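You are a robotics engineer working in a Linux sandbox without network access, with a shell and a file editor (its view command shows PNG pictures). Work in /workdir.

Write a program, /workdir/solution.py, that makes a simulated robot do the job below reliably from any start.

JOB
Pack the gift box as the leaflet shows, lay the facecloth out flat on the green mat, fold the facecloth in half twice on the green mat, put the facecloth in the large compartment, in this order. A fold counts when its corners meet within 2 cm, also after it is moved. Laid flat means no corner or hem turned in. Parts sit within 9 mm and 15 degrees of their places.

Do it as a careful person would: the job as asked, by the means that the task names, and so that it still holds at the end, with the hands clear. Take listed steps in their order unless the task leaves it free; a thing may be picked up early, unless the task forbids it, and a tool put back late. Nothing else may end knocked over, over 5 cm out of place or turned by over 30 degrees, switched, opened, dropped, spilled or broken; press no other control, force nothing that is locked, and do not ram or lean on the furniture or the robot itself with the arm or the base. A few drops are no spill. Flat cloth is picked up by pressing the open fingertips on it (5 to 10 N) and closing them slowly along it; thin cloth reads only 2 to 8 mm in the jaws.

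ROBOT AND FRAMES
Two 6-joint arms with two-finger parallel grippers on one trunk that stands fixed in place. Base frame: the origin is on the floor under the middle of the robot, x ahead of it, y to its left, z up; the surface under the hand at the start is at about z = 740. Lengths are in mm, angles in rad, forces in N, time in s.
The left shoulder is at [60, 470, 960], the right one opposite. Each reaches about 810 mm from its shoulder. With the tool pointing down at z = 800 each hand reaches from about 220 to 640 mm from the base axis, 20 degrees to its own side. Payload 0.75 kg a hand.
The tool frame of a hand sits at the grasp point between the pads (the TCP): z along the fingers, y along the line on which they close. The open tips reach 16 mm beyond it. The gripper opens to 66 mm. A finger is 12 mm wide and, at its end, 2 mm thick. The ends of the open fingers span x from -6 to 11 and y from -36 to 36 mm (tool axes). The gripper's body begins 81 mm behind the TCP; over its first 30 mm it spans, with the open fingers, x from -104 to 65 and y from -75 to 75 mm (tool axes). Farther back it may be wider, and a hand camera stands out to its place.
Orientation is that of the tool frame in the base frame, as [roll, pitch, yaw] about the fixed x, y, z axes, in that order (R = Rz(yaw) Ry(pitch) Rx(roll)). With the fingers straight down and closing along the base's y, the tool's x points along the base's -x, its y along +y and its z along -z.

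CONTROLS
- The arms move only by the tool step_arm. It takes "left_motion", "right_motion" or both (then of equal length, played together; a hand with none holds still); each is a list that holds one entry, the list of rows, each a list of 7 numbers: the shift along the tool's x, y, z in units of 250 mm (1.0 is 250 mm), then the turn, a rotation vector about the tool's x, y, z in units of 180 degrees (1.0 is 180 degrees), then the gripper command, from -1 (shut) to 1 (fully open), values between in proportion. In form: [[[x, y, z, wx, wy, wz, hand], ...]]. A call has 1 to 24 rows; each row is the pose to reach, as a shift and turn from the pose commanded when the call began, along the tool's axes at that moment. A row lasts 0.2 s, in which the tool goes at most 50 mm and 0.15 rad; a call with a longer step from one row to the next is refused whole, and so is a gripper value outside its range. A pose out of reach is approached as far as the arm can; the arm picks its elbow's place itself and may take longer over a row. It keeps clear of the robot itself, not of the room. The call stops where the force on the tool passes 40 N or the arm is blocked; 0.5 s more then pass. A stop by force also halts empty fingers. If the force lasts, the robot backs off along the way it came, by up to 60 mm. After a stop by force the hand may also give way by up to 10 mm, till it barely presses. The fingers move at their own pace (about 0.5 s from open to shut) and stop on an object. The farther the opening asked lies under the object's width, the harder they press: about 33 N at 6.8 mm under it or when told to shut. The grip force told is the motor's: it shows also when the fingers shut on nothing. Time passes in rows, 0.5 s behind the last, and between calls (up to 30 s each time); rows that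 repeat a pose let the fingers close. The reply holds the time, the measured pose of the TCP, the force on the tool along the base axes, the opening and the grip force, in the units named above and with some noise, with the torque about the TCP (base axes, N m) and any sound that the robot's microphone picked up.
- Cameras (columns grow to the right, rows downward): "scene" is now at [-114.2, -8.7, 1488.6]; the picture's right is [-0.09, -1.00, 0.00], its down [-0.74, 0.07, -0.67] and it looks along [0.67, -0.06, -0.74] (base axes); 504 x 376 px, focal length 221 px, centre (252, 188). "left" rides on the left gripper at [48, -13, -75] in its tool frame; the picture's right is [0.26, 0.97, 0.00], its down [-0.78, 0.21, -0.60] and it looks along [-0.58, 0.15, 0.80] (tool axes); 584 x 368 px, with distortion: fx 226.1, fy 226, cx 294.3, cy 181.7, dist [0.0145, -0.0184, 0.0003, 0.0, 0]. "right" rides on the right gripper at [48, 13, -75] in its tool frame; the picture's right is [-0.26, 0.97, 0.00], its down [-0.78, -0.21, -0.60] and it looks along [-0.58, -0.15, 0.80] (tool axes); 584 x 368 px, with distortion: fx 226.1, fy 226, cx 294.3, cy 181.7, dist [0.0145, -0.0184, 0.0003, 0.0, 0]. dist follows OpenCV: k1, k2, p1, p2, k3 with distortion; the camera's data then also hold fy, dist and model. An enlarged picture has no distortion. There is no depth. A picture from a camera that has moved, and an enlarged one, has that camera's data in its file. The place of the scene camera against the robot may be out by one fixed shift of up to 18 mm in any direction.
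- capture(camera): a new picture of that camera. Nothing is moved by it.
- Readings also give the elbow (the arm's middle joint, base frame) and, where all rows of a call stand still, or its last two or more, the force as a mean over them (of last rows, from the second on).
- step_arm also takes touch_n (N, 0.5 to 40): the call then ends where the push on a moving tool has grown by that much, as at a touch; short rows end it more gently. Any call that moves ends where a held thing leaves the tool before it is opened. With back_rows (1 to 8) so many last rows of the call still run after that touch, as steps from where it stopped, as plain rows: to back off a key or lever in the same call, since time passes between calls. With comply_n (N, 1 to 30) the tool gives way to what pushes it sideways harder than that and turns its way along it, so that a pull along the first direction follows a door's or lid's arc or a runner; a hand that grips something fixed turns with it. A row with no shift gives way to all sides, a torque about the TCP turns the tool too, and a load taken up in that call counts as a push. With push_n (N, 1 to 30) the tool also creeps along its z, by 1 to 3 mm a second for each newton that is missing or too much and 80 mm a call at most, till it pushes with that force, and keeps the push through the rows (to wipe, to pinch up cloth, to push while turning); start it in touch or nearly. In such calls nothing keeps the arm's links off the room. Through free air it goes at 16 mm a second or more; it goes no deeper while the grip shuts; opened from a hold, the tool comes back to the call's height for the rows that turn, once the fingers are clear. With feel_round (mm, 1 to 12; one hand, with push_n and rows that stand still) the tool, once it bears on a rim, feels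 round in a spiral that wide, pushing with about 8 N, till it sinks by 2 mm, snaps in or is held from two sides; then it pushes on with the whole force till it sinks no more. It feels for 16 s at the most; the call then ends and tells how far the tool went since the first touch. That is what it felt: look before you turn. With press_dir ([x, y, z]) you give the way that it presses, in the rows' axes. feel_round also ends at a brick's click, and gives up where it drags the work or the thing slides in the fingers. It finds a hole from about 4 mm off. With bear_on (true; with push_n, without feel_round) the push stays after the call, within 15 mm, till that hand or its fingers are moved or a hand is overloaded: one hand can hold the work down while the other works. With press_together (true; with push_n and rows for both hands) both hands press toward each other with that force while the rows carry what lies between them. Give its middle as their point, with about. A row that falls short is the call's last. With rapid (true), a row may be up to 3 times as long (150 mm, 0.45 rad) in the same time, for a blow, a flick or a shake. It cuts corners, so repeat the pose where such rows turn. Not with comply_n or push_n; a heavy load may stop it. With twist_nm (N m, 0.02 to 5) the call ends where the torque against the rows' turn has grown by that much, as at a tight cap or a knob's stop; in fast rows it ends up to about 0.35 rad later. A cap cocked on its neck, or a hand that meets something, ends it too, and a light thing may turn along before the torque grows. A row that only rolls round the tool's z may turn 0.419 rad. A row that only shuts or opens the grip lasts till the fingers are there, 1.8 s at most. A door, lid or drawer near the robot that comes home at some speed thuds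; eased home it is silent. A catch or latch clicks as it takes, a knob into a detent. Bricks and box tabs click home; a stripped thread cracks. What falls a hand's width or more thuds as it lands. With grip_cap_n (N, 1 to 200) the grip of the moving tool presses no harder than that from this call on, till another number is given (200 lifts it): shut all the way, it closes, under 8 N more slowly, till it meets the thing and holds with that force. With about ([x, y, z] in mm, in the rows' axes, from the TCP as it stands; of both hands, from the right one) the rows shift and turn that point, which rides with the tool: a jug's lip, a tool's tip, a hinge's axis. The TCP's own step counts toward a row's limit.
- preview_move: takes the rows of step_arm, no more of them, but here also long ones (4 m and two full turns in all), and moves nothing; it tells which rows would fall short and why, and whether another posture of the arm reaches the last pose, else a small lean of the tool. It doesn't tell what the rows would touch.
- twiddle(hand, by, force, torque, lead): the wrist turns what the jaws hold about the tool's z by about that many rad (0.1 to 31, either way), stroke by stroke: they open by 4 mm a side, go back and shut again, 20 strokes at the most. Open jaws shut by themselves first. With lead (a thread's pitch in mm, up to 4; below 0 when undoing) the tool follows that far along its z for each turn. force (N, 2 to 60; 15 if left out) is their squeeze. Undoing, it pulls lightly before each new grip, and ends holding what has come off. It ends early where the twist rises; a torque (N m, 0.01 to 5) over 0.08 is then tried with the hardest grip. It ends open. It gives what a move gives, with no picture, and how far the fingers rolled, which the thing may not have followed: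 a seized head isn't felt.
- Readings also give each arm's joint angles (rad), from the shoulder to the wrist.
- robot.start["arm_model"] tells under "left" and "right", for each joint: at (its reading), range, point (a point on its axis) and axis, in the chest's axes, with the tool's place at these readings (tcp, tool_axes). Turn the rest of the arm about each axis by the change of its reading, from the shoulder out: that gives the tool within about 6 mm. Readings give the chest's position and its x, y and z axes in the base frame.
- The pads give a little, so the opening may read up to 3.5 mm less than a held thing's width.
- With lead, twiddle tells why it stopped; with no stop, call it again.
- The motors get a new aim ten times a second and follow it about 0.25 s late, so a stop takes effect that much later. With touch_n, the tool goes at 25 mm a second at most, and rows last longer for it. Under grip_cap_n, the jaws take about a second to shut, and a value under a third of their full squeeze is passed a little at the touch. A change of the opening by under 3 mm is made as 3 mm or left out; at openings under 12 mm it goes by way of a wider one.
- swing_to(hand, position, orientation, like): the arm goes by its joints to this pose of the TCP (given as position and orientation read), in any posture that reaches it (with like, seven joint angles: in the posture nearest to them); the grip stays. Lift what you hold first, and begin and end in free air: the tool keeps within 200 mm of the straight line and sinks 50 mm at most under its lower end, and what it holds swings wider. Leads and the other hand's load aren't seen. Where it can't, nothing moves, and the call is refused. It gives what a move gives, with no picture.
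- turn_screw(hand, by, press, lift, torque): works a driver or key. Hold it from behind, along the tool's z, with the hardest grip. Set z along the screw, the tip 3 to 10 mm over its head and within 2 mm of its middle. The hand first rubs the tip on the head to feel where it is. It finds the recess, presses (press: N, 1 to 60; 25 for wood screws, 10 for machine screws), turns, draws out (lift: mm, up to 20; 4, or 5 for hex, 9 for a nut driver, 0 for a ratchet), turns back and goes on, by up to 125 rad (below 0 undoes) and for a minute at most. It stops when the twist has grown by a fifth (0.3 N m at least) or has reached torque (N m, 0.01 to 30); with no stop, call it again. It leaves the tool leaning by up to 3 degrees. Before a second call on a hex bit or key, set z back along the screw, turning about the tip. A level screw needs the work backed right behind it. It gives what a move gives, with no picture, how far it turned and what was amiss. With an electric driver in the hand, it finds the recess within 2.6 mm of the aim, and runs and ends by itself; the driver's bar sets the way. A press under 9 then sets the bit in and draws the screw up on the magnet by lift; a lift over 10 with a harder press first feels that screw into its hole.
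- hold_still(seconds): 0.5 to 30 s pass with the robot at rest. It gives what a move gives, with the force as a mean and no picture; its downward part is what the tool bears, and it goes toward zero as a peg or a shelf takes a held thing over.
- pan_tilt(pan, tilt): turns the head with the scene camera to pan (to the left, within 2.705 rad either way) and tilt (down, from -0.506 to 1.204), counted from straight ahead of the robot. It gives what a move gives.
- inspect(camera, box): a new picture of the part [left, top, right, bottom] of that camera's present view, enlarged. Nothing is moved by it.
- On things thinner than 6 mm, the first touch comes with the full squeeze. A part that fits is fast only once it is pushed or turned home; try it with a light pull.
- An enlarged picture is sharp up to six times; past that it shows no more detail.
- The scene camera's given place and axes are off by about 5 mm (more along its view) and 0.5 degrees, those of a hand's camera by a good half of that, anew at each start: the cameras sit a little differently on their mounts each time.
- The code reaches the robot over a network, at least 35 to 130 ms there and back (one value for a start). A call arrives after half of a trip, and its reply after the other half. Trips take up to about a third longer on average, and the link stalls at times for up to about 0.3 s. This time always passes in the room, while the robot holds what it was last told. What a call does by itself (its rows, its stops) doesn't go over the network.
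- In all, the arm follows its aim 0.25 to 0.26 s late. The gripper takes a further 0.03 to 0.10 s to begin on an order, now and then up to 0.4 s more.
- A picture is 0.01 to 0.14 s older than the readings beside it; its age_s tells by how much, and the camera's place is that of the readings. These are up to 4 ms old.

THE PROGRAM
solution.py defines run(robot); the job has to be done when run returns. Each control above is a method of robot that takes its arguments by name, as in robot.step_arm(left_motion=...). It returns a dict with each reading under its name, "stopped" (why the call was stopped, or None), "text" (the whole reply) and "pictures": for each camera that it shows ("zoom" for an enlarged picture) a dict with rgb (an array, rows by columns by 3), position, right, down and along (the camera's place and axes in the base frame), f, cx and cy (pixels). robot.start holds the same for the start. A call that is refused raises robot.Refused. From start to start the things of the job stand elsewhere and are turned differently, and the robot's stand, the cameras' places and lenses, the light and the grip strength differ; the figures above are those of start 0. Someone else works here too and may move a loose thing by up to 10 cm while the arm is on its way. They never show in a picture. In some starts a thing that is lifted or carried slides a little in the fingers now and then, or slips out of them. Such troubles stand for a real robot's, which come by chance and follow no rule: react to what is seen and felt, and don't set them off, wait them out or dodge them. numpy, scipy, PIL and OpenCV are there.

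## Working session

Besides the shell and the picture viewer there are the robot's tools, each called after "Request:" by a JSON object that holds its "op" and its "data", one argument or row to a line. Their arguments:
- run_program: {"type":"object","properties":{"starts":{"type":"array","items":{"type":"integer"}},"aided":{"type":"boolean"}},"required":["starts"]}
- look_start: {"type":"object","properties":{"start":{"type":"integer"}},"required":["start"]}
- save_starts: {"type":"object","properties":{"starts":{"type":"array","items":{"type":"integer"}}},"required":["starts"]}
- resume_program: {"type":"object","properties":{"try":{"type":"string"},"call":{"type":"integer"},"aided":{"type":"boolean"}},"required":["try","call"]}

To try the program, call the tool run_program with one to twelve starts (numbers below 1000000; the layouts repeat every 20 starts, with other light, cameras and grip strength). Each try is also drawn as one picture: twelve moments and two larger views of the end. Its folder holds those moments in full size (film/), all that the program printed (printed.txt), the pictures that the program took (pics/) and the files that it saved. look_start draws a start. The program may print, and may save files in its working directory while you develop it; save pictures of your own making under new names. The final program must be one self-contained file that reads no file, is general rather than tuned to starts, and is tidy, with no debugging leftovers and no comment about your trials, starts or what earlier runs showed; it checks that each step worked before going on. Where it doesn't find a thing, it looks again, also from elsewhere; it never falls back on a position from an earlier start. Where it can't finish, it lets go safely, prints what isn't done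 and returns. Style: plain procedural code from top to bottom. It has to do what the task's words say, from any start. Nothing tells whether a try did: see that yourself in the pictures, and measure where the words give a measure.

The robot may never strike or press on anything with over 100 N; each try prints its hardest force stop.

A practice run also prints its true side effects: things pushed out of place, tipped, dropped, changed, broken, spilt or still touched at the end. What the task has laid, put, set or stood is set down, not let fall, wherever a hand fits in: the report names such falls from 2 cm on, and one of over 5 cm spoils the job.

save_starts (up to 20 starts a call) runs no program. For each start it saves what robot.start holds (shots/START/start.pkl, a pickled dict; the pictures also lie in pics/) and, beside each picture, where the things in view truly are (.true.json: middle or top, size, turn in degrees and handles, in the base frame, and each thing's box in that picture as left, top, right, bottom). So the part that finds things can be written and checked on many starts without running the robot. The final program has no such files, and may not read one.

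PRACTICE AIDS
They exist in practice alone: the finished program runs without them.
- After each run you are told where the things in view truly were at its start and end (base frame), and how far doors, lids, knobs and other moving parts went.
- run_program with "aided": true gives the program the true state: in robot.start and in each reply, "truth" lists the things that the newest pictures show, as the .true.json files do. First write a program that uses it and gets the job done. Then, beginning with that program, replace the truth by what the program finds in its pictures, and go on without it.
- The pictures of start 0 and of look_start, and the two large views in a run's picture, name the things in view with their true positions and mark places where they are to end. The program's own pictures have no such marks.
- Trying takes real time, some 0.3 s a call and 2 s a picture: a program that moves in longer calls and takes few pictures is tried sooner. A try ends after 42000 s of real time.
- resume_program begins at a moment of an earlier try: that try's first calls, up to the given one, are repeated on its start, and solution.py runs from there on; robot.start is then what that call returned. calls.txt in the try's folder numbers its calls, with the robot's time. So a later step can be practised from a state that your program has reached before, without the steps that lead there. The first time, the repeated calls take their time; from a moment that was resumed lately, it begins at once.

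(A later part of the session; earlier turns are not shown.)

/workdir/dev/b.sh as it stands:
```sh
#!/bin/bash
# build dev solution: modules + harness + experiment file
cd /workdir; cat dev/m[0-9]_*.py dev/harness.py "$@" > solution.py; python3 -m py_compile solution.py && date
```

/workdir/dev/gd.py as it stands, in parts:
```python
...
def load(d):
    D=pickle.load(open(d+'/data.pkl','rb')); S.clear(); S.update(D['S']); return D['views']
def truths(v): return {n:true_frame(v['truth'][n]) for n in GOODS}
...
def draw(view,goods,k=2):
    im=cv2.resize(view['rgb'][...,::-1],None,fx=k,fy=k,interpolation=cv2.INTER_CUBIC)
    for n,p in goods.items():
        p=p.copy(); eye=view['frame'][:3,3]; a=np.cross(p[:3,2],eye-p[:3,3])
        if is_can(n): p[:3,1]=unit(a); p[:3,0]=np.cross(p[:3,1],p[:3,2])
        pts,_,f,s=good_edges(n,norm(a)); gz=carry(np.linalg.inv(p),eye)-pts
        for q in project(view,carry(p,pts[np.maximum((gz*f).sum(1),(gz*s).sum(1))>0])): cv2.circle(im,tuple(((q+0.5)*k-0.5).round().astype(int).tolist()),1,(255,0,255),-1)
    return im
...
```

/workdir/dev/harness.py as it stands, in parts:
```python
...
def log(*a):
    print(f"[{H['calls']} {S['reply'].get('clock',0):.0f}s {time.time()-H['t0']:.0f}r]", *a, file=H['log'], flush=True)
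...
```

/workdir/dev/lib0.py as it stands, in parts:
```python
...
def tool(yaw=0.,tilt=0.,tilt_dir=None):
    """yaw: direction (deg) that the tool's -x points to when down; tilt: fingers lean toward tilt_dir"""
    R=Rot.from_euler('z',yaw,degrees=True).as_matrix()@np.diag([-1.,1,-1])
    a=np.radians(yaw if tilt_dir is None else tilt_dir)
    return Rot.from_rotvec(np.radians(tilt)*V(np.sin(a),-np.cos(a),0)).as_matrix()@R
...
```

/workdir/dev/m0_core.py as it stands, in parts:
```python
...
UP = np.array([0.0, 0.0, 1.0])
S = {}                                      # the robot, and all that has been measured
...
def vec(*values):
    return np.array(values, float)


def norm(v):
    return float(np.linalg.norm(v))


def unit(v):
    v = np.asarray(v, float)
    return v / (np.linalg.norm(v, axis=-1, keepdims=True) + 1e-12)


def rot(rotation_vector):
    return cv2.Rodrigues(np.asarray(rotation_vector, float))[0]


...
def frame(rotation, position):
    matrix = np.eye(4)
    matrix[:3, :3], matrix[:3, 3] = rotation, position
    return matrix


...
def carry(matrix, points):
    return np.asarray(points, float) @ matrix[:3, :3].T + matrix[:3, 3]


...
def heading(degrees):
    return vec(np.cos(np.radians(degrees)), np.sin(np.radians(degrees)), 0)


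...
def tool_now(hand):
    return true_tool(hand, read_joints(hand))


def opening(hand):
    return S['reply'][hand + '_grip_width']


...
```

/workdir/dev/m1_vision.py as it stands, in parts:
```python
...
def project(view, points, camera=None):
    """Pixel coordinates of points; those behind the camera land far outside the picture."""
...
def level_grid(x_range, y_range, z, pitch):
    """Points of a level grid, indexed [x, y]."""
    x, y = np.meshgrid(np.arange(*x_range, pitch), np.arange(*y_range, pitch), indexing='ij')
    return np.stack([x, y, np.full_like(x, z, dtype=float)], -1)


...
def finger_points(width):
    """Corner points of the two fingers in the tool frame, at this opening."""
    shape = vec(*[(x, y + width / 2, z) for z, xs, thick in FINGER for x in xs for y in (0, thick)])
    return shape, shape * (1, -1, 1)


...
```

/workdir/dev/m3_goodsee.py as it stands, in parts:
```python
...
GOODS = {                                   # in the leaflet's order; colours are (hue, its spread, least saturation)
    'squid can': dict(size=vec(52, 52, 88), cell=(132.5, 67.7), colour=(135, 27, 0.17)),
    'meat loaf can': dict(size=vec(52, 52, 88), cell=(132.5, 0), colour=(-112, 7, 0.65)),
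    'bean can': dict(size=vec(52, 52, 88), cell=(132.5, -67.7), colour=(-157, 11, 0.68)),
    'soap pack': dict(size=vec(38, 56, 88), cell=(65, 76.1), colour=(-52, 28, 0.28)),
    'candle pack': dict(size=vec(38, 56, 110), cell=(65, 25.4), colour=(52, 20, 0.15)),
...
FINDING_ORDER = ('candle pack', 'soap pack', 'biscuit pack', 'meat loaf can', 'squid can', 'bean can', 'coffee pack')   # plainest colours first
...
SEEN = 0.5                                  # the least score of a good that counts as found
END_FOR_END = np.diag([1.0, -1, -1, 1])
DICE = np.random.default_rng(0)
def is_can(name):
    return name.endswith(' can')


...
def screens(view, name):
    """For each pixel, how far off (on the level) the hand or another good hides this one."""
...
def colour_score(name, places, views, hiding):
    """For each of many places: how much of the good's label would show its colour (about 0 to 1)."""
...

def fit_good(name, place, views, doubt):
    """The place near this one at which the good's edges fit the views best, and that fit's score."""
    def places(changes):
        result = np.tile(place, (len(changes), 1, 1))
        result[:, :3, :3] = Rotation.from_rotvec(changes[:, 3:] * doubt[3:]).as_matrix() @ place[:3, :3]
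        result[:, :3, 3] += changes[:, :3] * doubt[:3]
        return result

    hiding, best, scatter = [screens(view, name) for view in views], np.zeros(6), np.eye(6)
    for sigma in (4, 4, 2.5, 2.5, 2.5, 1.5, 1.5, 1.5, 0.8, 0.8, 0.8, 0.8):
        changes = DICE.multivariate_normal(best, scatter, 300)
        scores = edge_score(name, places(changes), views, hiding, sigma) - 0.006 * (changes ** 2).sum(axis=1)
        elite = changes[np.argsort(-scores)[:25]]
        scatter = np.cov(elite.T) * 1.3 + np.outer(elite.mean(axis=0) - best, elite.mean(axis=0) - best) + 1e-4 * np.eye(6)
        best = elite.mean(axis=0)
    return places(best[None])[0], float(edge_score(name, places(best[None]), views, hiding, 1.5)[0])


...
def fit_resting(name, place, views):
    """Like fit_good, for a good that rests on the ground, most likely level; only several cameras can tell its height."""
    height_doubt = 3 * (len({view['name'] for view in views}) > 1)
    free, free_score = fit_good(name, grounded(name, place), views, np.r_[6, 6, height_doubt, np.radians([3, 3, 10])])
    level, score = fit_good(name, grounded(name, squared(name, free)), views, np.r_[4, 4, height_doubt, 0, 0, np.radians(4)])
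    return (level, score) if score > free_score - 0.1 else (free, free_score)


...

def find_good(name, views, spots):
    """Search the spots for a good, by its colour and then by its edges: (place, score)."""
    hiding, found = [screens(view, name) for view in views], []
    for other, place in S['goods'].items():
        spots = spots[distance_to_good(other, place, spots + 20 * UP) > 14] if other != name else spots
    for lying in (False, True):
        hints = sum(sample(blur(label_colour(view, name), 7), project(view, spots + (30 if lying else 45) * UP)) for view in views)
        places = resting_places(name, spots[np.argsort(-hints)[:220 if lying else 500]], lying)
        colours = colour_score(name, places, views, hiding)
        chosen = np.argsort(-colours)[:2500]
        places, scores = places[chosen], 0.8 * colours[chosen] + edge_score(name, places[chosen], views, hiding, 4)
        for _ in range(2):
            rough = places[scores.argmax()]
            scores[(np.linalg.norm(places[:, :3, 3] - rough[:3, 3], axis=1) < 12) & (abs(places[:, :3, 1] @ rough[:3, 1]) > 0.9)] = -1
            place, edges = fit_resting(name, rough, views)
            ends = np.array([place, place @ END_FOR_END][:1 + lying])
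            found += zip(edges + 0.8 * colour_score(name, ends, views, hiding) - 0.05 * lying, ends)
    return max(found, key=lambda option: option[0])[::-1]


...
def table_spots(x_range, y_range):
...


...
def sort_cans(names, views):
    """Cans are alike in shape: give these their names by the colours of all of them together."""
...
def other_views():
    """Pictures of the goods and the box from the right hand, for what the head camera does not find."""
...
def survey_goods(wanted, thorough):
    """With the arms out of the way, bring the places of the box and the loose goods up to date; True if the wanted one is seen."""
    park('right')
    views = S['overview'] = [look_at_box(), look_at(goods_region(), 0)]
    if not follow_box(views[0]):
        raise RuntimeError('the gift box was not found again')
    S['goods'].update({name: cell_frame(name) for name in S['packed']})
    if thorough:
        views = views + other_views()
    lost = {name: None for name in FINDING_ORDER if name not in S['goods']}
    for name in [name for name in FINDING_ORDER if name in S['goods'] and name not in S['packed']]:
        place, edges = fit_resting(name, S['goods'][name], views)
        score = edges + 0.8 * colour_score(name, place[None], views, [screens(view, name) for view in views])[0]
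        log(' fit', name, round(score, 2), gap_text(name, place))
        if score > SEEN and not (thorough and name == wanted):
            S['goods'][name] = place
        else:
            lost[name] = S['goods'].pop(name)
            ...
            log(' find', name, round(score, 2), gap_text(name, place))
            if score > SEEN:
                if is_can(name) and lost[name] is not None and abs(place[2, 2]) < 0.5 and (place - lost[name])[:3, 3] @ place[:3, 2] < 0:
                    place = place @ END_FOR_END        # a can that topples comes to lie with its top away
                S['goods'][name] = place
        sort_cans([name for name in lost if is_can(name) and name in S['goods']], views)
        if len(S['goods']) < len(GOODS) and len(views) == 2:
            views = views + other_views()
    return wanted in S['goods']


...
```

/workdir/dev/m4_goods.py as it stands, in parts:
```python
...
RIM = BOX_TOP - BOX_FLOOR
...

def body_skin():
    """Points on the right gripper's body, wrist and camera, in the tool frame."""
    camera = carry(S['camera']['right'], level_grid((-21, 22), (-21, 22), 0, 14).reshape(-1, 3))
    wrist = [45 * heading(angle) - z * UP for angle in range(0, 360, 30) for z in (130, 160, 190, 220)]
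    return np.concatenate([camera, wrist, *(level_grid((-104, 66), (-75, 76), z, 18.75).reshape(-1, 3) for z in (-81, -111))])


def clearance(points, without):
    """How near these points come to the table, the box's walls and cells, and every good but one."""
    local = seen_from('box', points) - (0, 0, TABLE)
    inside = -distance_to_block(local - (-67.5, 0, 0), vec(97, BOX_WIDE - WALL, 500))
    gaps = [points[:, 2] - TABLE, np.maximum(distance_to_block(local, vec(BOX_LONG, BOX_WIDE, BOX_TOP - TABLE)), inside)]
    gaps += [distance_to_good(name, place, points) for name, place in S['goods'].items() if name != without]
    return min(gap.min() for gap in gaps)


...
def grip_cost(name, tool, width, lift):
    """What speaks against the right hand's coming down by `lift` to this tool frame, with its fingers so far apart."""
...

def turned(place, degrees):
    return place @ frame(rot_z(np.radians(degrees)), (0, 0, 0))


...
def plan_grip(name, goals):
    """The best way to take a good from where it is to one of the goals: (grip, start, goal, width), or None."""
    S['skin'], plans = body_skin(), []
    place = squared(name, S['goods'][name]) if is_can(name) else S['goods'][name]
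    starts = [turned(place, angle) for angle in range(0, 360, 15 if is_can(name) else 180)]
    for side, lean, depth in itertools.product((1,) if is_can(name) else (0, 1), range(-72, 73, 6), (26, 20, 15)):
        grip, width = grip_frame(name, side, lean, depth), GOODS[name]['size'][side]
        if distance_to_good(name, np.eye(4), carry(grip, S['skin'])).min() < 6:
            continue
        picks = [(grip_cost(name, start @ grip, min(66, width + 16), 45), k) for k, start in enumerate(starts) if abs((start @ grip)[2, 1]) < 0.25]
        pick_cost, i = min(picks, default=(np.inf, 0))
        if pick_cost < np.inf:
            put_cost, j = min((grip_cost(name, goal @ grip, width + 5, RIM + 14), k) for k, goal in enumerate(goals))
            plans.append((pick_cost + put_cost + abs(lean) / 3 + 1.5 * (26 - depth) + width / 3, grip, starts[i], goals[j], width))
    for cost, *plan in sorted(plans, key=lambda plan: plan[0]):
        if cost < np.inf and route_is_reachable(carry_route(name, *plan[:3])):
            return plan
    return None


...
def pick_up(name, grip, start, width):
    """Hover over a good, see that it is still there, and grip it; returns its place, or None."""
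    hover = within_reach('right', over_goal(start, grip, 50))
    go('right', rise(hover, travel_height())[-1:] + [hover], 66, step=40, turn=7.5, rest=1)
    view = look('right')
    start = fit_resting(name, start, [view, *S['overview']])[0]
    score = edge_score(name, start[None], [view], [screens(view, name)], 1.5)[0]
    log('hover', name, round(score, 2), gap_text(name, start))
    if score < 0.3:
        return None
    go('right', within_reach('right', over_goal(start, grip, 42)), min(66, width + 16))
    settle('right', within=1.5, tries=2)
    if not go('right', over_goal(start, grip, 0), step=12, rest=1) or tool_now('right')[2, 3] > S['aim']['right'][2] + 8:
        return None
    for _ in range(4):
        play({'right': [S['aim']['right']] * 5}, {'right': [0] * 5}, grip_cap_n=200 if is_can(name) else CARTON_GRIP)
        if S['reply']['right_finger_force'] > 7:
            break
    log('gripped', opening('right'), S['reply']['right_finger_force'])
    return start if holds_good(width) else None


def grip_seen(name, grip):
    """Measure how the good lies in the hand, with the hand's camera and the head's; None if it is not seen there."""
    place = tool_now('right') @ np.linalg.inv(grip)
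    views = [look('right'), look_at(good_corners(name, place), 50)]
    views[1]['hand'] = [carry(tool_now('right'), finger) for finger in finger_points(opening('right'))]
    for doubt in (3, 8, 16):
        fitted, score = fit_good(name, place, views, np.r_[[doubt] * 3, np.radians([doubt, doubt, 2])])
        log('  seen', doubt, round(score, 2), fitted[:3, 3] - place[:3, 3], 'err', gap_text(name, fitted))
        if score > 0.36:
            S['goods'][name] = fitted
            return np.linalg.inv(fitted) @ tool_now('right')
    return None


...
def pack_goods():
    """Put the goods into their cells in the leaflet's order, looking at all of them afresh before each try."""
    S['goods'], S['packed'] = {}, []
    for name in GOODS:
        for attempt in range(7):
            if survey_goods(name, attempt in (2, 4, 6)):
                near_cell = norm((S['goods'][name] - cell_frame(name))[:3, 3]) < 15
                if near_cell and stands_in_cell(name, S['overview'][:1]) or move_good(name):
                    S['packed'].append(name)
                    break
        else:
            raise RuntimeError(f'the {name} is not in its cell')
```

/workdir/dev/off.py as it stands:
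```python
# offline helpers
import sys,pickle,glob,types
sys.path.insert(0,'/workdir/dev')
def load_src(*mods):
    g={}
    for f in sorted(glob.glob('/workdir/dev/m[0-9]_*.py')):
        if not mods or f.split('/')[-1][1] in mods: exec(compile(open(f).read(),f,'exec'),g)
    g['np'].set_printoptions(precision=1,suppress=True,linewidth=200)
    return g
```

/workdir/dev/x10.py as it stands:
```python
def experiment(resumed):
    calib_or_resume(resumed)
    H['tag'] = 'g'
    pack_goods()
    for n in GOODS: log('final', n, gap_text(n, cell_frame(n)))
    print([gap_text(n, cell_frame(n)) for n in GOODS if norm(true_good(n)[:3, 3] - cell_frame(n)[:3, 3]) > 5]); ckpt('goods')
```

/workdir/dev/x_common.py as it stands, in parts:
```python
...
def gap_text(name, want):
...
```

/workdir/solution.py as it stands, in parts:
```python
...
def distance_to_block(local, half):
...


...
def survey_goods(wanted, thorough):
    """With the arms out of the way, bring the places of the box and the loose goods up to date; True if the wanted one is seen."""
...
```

View /workdir/v/a.png

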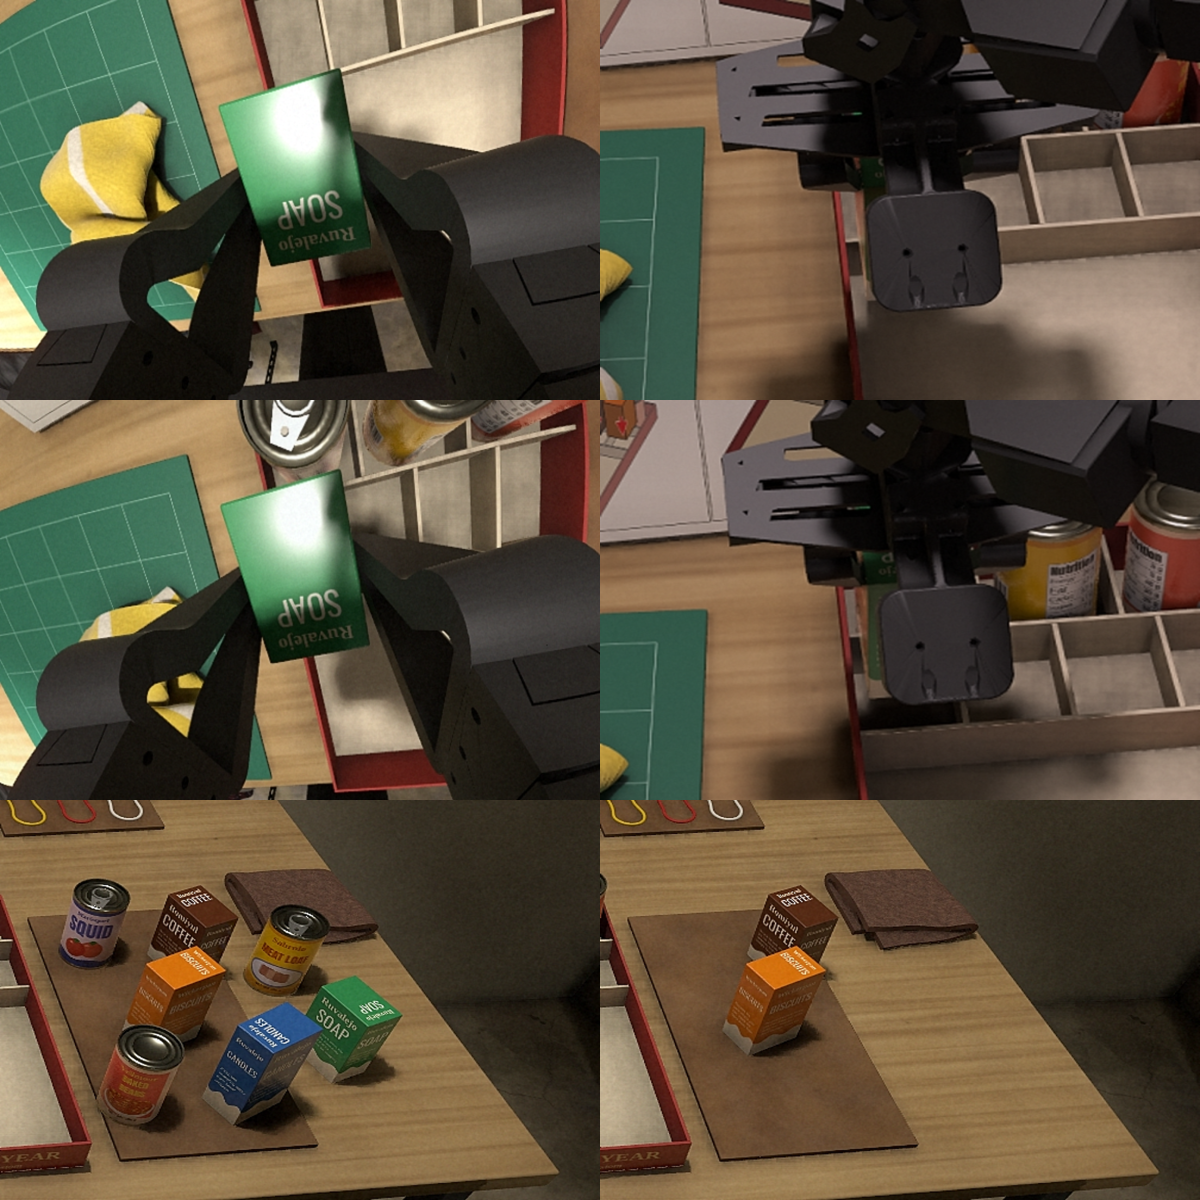

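```bash
cd /workdir && python3 - <<'EOF'
import re
p='/workdir/dev/m3_goodsee.py'; s=open(p).read()
s=s.replace('''def fit_good(name, place, views, doubt):
    """The place near this one at which the good's edges fit the views best, and that fit's score."""
    def places(changes):
        result = np.tile(place, (len(changes), 1, 1))
        result[:, :3, :3] = Rotation.from_rotvec(changes[:, 3:] * doubt[3:]).as_matrix() @ place[:3, :3]
        result[:, :3, 3] += changes[:, :3] * doubt[:3]
        return result
''','''def fit_good(name, place, views, doubt, axes=np.eye(3)):
    """The place near this one at which the good's edges fit the views best, and that fit's score.

    `doubt` tells how far it may be shifted along, and turned about, each of the axes.
    """
    def places(changes):
        result = np.tile(place, (len(changes), 1, 1))
        result[:, :3, :3] = Rotation.from_rotvec(changes[:, 3:] * doubt[3:] @ axes.T).as_matrix() @ place[:3, :3]
        result[:, :3, 3] += changes[:, :3] * doubt[:3] @ axes.T
        return result
''')
s=s.replace("- 0.05 * lying, ends)","- 0.15 * lying, ends)")
old=s[s.index("    lost = {name: None for name in FINDING_ORDER"):s.index("    return wanted in S['goods']")]
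new='''    loose, before = [name for name in FINDING_ORDER if name not in S['packed']], dict(S['goods'])
    scores = dict.fromkeys(loose, 0.0)
    for wide in (False, False, True):
        for name in loose:
            if name in S['goods']:
                S['goods'][name], edges = fit_resting(name, S['goods'][name], views)
                scores[name] = resting_score(name, S['goods'][name][None], edges, views)[0]
                log(' fit', name, round(scores[name], 2), gap_text(name, S['goods'][name]))
                if scores[name] < SEEN:
                    del S['goods'][name]
        doubtful = [name for name in loose if scores[name] < (SEEN if wide else 0.7 if is_can(name) else 0.9)]
        if wide and doubtful and not thorough:
            views = views + other_views()
        for name in doubtful:
            place, score = find_good(name, views, table_spots((-200, 260), (-560, 180)) if wide else table_spots((-200, 200), (-500, -120)))
            log(' find', name, round(score, 2), gap_text(name, place))
            if score > max(SEEN, scores[name] + 0.05):
                toppled = is_can(name) and name in before and abs(place[2, 2]) < 0.5 < before[name][2, 2]
                backward = toppled and (place - before[name])[:3, 3] @ place[:3, 2] < 0      # it falls with its top away
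                S['goods'][name], scores[name] = place @ END_FOR_END if backward else place, score
        sort_cans([name for name in doubtful if is_can(name) and name in S['goods']], views)
        if not doubtful:
            break
'''
s=s.replace(old,new)
s=s.replace('''            found += zip(edges + 0.8 * colour_score(name, ends, views, hiding) - 0.15 * lying, ends)''','''            found += zip(resting_score(name, ends, edges, views), ends)''')
s=s.replace('''def find_good(name, views, spots):''','''def resting_score(name, places, edges, views):
    """How well edges and colours together speak for the good at these places; upright ones are likelier."""
    return edges + 0.8 * colour_score(name, places, views, [screens(view, name) for view in views]) - 0.15 * (places[:, 2, 2] < 0.5)


def find_good(name, views, spots):''')
open(p,'w').write(s)

p='/workdir/dev/m4_goods.py'; s=open(p).read()
old=s[s.index("def body_skin():"):s.index("def clearance(")]
new='''def body_parts():
    """Points on the right gripper's camera, wrist and body, in the tool frame."""
    camera = carry(S['camera']['right'], np.concatenate([level_grid((-21, 22), (-21, 22), z, 14).reshape(-1, 3) for z in (0, -25)]))
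    wrist = np.array([45 * heading(angle) - z * UP for angle in range(0, 360, 30) for z in (130, 160, 190, 220)])
    return camera, wrist, np.concatenate([level_grid((-104, 66), (-75, 76), z, 18.75).reshape(-1, 3) for z in (-81, -111)])


'''
s=s.replace(old,new).replace("S['skin'], plans = body_skin(), []","S['skin'], plans = np.concatenate(body_parts()), []")
open(p,'w').write(s)
EOF
cat > dev/t24.py <<'EOF'
from gd import *
# in-hand fits from runs 025 (abovehead) and 027 (hand view followed by head zoom at next call)
R={}; ims=[]
def go1(key,n,T,prior,views,doubt,axes):
    p,s=fit_good(n,prior,views,doubt,axes); h=GOODS[n]['size'][2]/2
    R.setdefault(key,[]).append(np.r_[(carry(p,(0,0,-h))-carry(T,(0,0,-h)))[:2],s]); return p
for d in sorted(glob.glob('/workdir/runs/027_*')):
    V=load(d)
    for a,b in zip(V,V[1:]):
        if not(a['view']['name']=='right' and b['view']['name']=='scene' and b['call']==a['call']+1 and a['widths']['right']<58): continue
        T=truths(b); tool=b['tools']['right']; n=min(GOODS,key=lambda n:norm((T[n][:3,3]-tool[:3,3])))
        if norm(T[n][:3,3]-tool[:3,3])>60 or T[n][2,3]-GOODS[n]['size'][2]/2<770 or T[n][2,2]<0.98: continue
        S['goods']=dict(T); S['box']=b['box']
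        va,vb=[{k:x for k,x in v['view'].items() if not(isinstance(k,tuple) or k in GOODS)} for v in(a,b)]
        ax=tool[:3,:3]; prior=frame(rot(ax[:,1]*np.radians(2)*DICE.normal())@T[n][:3,:3],T[n][:3,3]+ax@(DICE.normal(size=3)*(1.5,1,1.5)))
        fing=[carry(tool,f) for f in finger_points(b['widths']['right'])]; parts=[carry(tool,f) for f in body_parts()]
        vb['hand']=fing; go1('old',n,T[n],prior,[va,vb],np.r_[3,3,3,np.radians([3,3,2])],np.eye(3))
        dd=np.r_[3,1.5,3,np.radians([1,3,1])]
        go1('con',n,T[n],prior,[va,vb],dd,ax)
        vb['hand']=fing+parts[:2]; go1('con+cam',n,T[n],prior,[va,vb],dd,ax)
        vb['hand']=fing+parts; p=go1('con+all',n,T[n],prior,[va,vb],dd,ax)
        if len(R['old'])%5==0:
            im=draw(vb,{n:p},1)
            for q in parts: cv2.polylines(im,[cv2.convexHull(project(vb,q).astype(np.int32))],True,(0,255,0),1)
            ims.append(cv2.resize(im,(360,260)))
for k,e in R.items():
    e=np.array(e); r=np.linalg.norm(e[:,:2],axis=1); print(k,len(e),'median %.1f p90 %.1f max %.1f'%(np.median(r),np.percentile(r,90),r.max()),'score min %.2f p10 %.2f'%(e[:,2].min(),np.percentile(e[:,2],10)))
ims=ims[:12]; ims+=[ims[0]*0]*((-len(ims))%4); cv2.imwrite('/workdir/v/a.png',np.vstack([np.hstack(ims[k:k+4]) for k in range(0,len(ims),4)]))
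EOF
rm -f v/a.png; cd dev; time python3 t24.py
```

```text
old 70 median 1.0 p90 4.3 max 13.5 score min 0.26 p10 0.35
con 70 median 1.0 p90 3.5 max 7.4 score min 0.24 p10 0.32
con+cam 70 median 1.0 p90 3.6 max 7.7 score min 0.29 p10 0.39
con+all 70 median 1.0 p90 2.6 max 8.5 score min 0.37 p10 0.42
real	1m14.654s
user	1m13.498s
sys	0m0.383s
```

View /workdir/v/a.png

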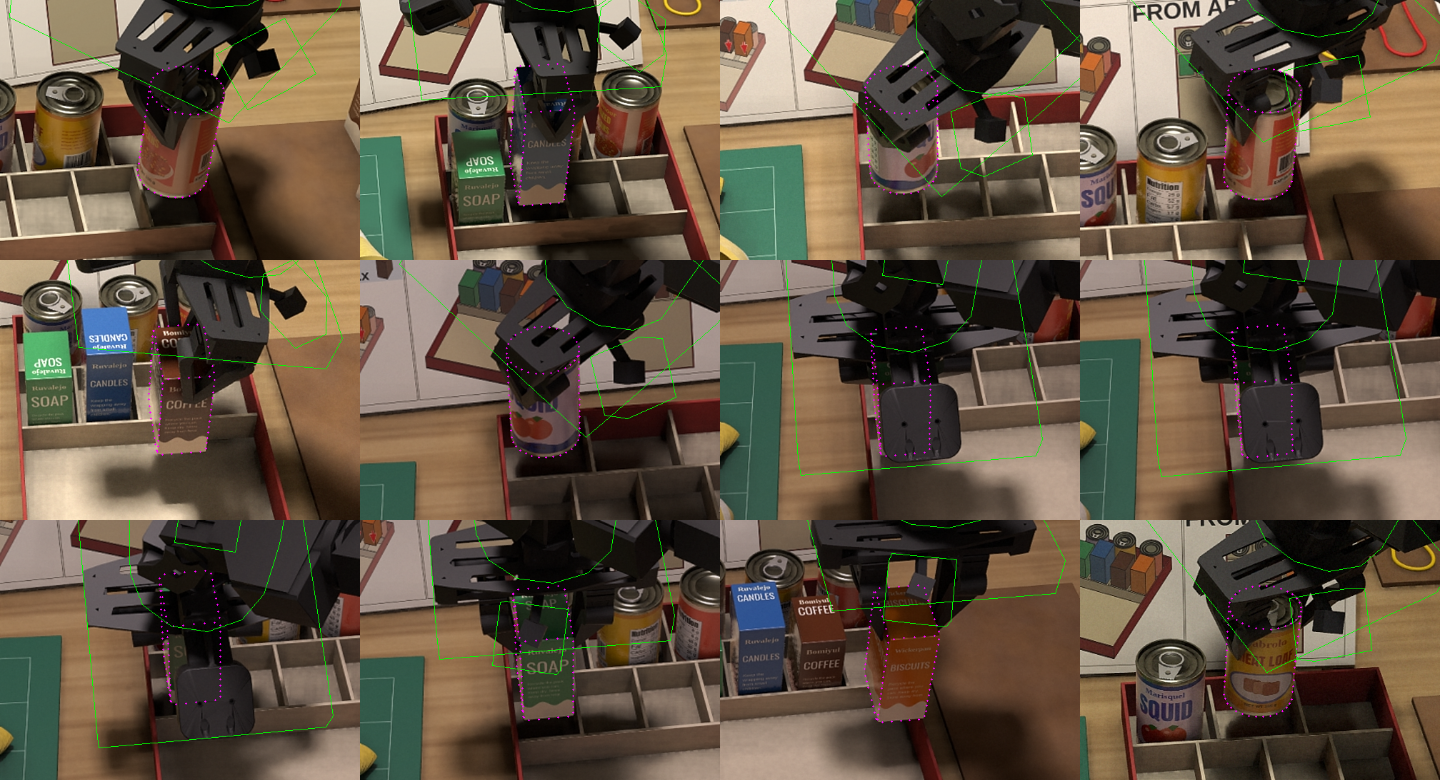

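```bash
cd /workdir && python3 - <<'EOF'
p='/workdir/dev/m4_goods.py'; s=open(p).read()
s=s.replace('''def turned(place, degrees):''','''def hides_foot(name, goal, grip):
    """Whether the gripper's body would hide the foot of a good above this goal from the head camera."""
    foot = carry(goal, (0, 0, -GOODS[name]['size'][2] / 2))
    sight = foot + np.arange(60, 300, 10)[:, None] * unit(S['whole']['scene']['frame'][:3, 3] - foot)
    return distance_to_block(carry(np.linalg.inv(goal @ grip), sight) - (-20, 0, -96), vec(85, 60, 15)).min() < 12


def turned(place, degrees):''')
s=s.replace('''min((grip_cost(name, goal @ grip, width + 5, RIM + 14), k) for k, goal in enumerate(goals))''','''min((grip_cost(name, goal @ grip, width + 5, RIM + 14) + 30 * hides_foot(name, goal, grip), k) for k, goal in enumerate(goals))''')
old=s[s.index("    views[1]['hand'] = [carry("):s.index("        log('  seen'")]
new='''    views[1]['hand'] = [carry(tool_now('right'), part) for part in (*finger_points(opening('right')), *body_parts())]
    for doubt in (2, 6, 14):
        fitted, score = fit_good(name, place, views, np.r_[doubt, 1.5, doubt, np.radians([1, doubt, 1])], tool_now('right')[:3, :3])
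'''
s=s.replace(old,new)
s=s.replace('''    if score < 0.3:
        return None
''','''    if score < 0.3:
        del S['goods'][name]
        return None
''')
s=s.replace("if survey_goods(name, attempt in (2, 4, 6)):","if survey_goods(name, attempt in (1, 3, 5)):")
open(p,'w').write(s)
EOF
dev/b.sh dev/x_common.py dev/x10.py
```

```text
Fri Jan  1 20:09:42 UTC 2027
```

Request:
{"op": "run_program", "data": {
  "starts": [7,9,10,5],
  "aided": true
}}

```text
start 7: the program ran to its end; ended at 411 s after 264 calls; force stops 0; side effects: none; picture: runs/028_start7/film.png
truly, at the start (base frame, mm): gift box middle [501.0, -175.0, 760.0], turned -90.0 degrees; squid can middle [601.0, -353.0, 790.0], turned -120.0 degrees; meat loaf can middle [550.0, -527.0, 784.0], turned -126.0 degrees; bean can middle [396.0, -334.0, 790.0], turned -123.0 degrees; soap pack middle [439.0, -534.0, 784.0], turned 107.0 degrees; candle pack middle [391.0, -433.0, 801.0], turned 25.0 degrees; coffee pack middle [573.0, -441.0, 791.0], turned -72.0 degrees; biscuit pack middle [479.0, -389.0, 796.0], turned -159.0 degrees; facecloth middle [500.0, 152.0, 766.0], its own corners [[490.0, 221.0, 760.0], [535.0, 159.0, 746.0], [559.0, 206.0, 756.0], [373.0, 95.0, 753.0]], 23% lying open; green mat top [498.0, 136.0, 744.0], turned -91.0 degrees; large compartment top [434.0, -175.0, 743.0], turned -90.0 degrees; green mat middle [498.0, 136.0, 742.0], turned -91.0 degrees; gift goods board middle [501.0, -395.0, 743.0], turned -90.0 degrees
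truly, at the end (base frame, mm): gift box middle [501.0, -175.0, 760.0], turned -90.0 degrees; squid can middle [635.0, -105.0, 787.0], turned -26.0 degrees; meat loaf can middle [635.0, -174.0, 787.0], turned -96.0 degrees; bean can middle [634.0, -242.0, 787.0], turned -138.0 degrees; soap pack middle [567.0, -99.0, 787.0], turned 90.0 degrees; candle pack middle [566.0, -148.0, 798.0], turned -90.0 degrees; coffee pack middle [567.0, -199.0, 788.0], turned 90.0 degrees; biscuit pack middle [567.0, -249.0, 793.0], turned -90.0 degrees; facecloth middle [500.0, 152.0, 766.0], its own corners [[490.0, 221.0, 760.0], [535.0, 159.0, 746.0], [559.0, 206.0, 756.0], [373.0, 95.0, 753.0]], 23% lying open; green mat top [498.0, 136.0, 744.0], turned -91.0 degrees; large compartment top [434.0, -175.0, 743.0], turned -90.0 degrees
[]

start 9: the program ran to its end; ended at 431 s after 252 calls; force stops 0; side effects: none; picture: runs/028_start9/film.png
truly, at the start (base frame, mm): gift box middle [401.0, -175.0, 760.0], turned -90.0 degrees; squid can middle [501.0, -353.0, 790.0], turned -120.0 degrees; meat loaf can middle [272.0, -325.0, 790.0], turned -175.0 degrees; bean can middle [386.0, -380.0, 790.0], turned -20.0 degrees; soap pack middle [437.0, -535.0, 784.0], turned 8.0 degrees; candle pack middle [353.0, -514.0, 795.0], turned -172.0 degrees; coffee pack middle [530.0, -443.0, 791.0], turned -88.0 degrees; biscuit pack middle [262.0, -558.0, 759.0], turned -95.0 degrees; facecloth middle [463.0, 122.0, 767.0], its own corners [[446.0, 191.0, 763.0], [494.0, 133.0, 746.0], [527.0, 173.0, 762.0], [343.0, 57.0, 753.0]], 22% lying open; green mat top [390.0, 136.0, 744.0], turned -91.0 degrees; large compartment top [334.0, -175.0, 743.0],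 turned -90.0 degrees; gift goods board middle [401.0, -395.0, 743.0], turned -90.0 degrees; green mat middle [390.0, 136.0, 742.0], turned -91.0 degrees; gift leaflet middle [729.0, -71.0, 873.0], turned -100.0 degrees
truly, at the end (base frame, mm): gift box middle [401.0, -175.0, 760.0], turned -90.0 degrees; squid can middle [533.0, -105.0, 787.0], turned -92.0 degrees; meat loaf can middle [535.0, -174.0, 787.0], turned -160.0 degrees; bean can middle [534.0, -242.0, 787.0], turned 13.0 degrees; soap pack middle [465.0, -97.0, 787.0], turned 90.0 degrees; candle pack middle [466.0, -148.0, 798.0], turned -91.0 degrees; coffee pack middle [466.0, -199.0, 788.0], turned -90.0 degrees; biscuit pack middle [464.0, -249.0, 793.0], turned 91.0 degrees; facecloth middle [463.0, 122.0, 767.0], its own corners [[446.0, 191.0, 763.0], [494.0, 133.0, 746.0], [527.0, 173.0, 762.0], [343.0, 57.0, 753.0]], 22% lying open; green mat top [390.0, 136.0, 744.0], turned -91.0 degrees; large compartment top [334.0, -175.0, 743.0], turned -90.0 degrees; gift goods board middle [401.0, -395.0, 743.0], turned -90.0 degrees
[]

start 10: the program ran to its end; ended at 509 s after 313 calls; force stops 0; side effects: none; picture: runs/028_start10/film.png
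truly, at the start (base frame, mm): gift box middle [467.0, -223.0, 760.0], turned -91.0 degrees; squid can middle [551.0, -403.0, 790.0], turned -120.0 degrees; meat loaf can middle [312.0, -382.0, 790.0], turned 175.0 degrees; bean can middle [451.0, -403.0, 790.0], turned -40.0 degrees; soap pack middle [494.0, -493.0, 790.0], turned -87.0 degrees; candle pack middle [460.0, -561.0, 797.0], turned -82.0 degrees; coffee pack middle [580.0, -493.0, 791.0], turned -88.0 degrees; biscuit pack middle [372.0, -491.0, 796.0], turned -179.0 degrees; facecloth middle [414.0, 87.0, 767.0], its own corners [[410.0, 158.0, 755.0], [448.0, 91.0, 746.0], [476.0, 132.0, 759.0], [290.0, 39.0, 748.0]], 22% lying open; green mat top [450.0, 83.0, 744.0], turned -91.0 degrees; large compartment top [399.0, -222.0, 743.0], turned -91.0 degrees; green mat middle [450.0, 83.0, 742.0], turned -91.0 degrees; gift goods board middle [451.0, -445.0, 743.0], turned -90.0 degrees
truly, at the end (base frame, mm): gift box middle [468.0, -222.0, 760.0], turned -91.0 degrees; squid can middle [604.0, -156.0, 787.0], turned -107.0 degrees; meat loaf can middle [600.0, -224.0, 787.0], turned -159.0 degrees; bean can middle [599.0, -293.0, 787.0], turned -10.0 degrees; soap pack middle [534.0, -146.0, 787.0], turned -90.0 degrees; candle pack middle [533.0, -195.0, 798.0], turned 88.0 degrees; coffee pack middle [533.0, -248.0, 788.0], turned 88.0 degrees; biscuit pack middle [531.0, -302.0, 793.0], turned -92.0 degrees; facecloth middle [414.0, 87.0, 767.0], its own corners [[410.0, 158.0, 755.0], [448.0, 91.0, 746.0], [476.0, 132.0, 759.0], [290.0, 39.0, 748.0]], 22% lying open; large compartment top [400.0, -221.0, 743.0], turned -91.0 degrees; gift goods board middle [451.0, -445.0, 743.0], turned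 -90.0 degrees
[]

start 5: the program ran to its end; ended at 394 s after 262 calls; force stops 0; side effects: none; picture: runs/028_start5/film.png
truly, at the start (base frame, mm): gift box middle [451.0, -125.0, 760.0], turned -90.0 degrees; squid can middle [551.0, -303.0, 790.0], turned -120.0 degrees; meat loaf can middle [308.0, -327.0, 790.0], turned 1.0 degrees; bean can middle [451.0, -303.0, 790.0], turned -40.0 degrees; soap pack middle [407.0, -479.0, 784.0], turned -112.0 degrees; candle pack middle [321.0, -411.0, 801.0], turned -161.0 degrees; coffee pack middle [580.0, -393.0, 791.0], turned -88.0 degrees; biscuit pack middle [429.0, -384.0, 796.0], turned -68.0 degrees; facecloth middle [417.0, 147.0, 767.0], its own corners [[412.0, 219.0, 760.0], [452.0, 153.0, 746.0], [485.0, 192.0, 764.0], [286.0, 95.0, 751.0]], 22% lying open; green mat top [441.0, 228.0, 744.0], turned -93.0 degrees; large compartment top [384.0, -125.0, 743.0], turned -90.0 degrees; gift goods board middle [451.0, -345.0, 743.0], turned -90.0 degrees; green mat middle [441.0, 228.0, 742.0], turned -93.0 degrees
truly, at the end (base frame, mm): gift box middle [451.0, -125.0, 760.0], turned -90.0 degrees; squid can middle [584.0, -57.0, 787.0], turned -44.0 degrees; meat loaf can middle [585.0, -124.0, 787.0], turned -30.0 degrees; bean can middle [585.0, -194.0, 787.0], turned -24.0 degrees; soap pack middle [516.0, -48.0, 787.0], turned 90.0 degrees; candle pack middle [517.0, -99.0, 798.0], turned -90.0 degrees; coffee pack middle [517.0, -148.0, 788.0], turned -90.0 degrees; biscuit pack middle [515.0, -200.0, 793.0], turned -89.0 degrees; facecloth middle [417.0, 147.0, 767.0], its own corners [[412.0, 219.0, 760.0], [452.0, 153.0, 746.0], [485.0, 192.0, 764.0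], [286.0, 95.0, 751.0]], 22% lying open; green mat top [441.0, 228.0, 744.0], turned -93.0 degrees; large compartment top [384.0, -125.0, 743.0], turned -90.0 degrees
[]
```

```bash
cd /workdir && rm -f v/a.png && python3 dev/sheet.py 012 'start|took|tent|tri|sheet|square' 270 6 && grep -h "first\|took\|lay\|apex\|survey" runs/012_start0/log.txt | cut -c1-220; cat dev/x6.py
```

```text
(1620, 804)
[47 77s 66r] survey area 0.22 [([481, 136], 11.3, 37), ([530, 36], 11.3, 30), ([364, 116], 12.3, 49), ([429, 6], 18.7, 55), ([429, 133], 20.9, 2)]
[51 88s 87r] first {'left': (3.0, 32.9, [154, 148, 187, 40])}
[72 120s 180r] took {'left': (2.4, 32.9, [242, 328, 171, 35]), 'right': (2.4, 32.5, [117, 23, 190, 279])}
[81 138s 232r] lay 299.71615608555106 True
[93 152s 274r] survey area 0.46 [([335, 188], 0.2, 5), ([554, 259], 8.4, 29), ([528, 157], 9.8, 18), ([463, -39], 24.6, 85)]
[98 161s 306r] apex {'left': (2.7, 33.0, [43, 252, 29, 177]), 'right': (2.1, 33.1, [206, 22, 258, 304])}
[110 186s 373r] lay False
[121 202s 394r] survey area 0.41 [([320, -48], 2.5, 8), ([608, 17], 5.9, 14), ([328, 1], 7.1, 21), ([527, -78], 8.1, 28), ([561, 98], 8.7, 24)]
def experiment(resumed):
    park(*HANDS)
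    cloth = flat_log('before')
    for n in range(2):
        ok = pinch_near_hem(cloth); grip_log('near')
        if not ok: return
        log('lay', lay_square(), tips_now('right'), tips_now('left')); let_go(*HANDS); park(*HANDS); cloth = flat_log('laid')
        far = square_corners(cloth)[2:].mean(axis=0)
        slide(far - 18 * heading(S['mat'][2]), on_mat(142, 0) - far); park('left'); cloth = flat_log('fine')
        if H['truth']['facecloth']['lies_open'] > 0.96: break
    ckpt('fine')
    log('fold', first_fold(cloth), tips_now('right'), tips_now('left')); let_go(*HANDS); park(*HANDS); flat_log('fold1'); cloth = survey_cloth(); ckpt('fold1')
    log('fold2', second_fold(cloth), tips_now('left')); let_go('left'); park('left'); flat_log('fold2'); cloth = survey_cloth(); ckpt('fold2')
```

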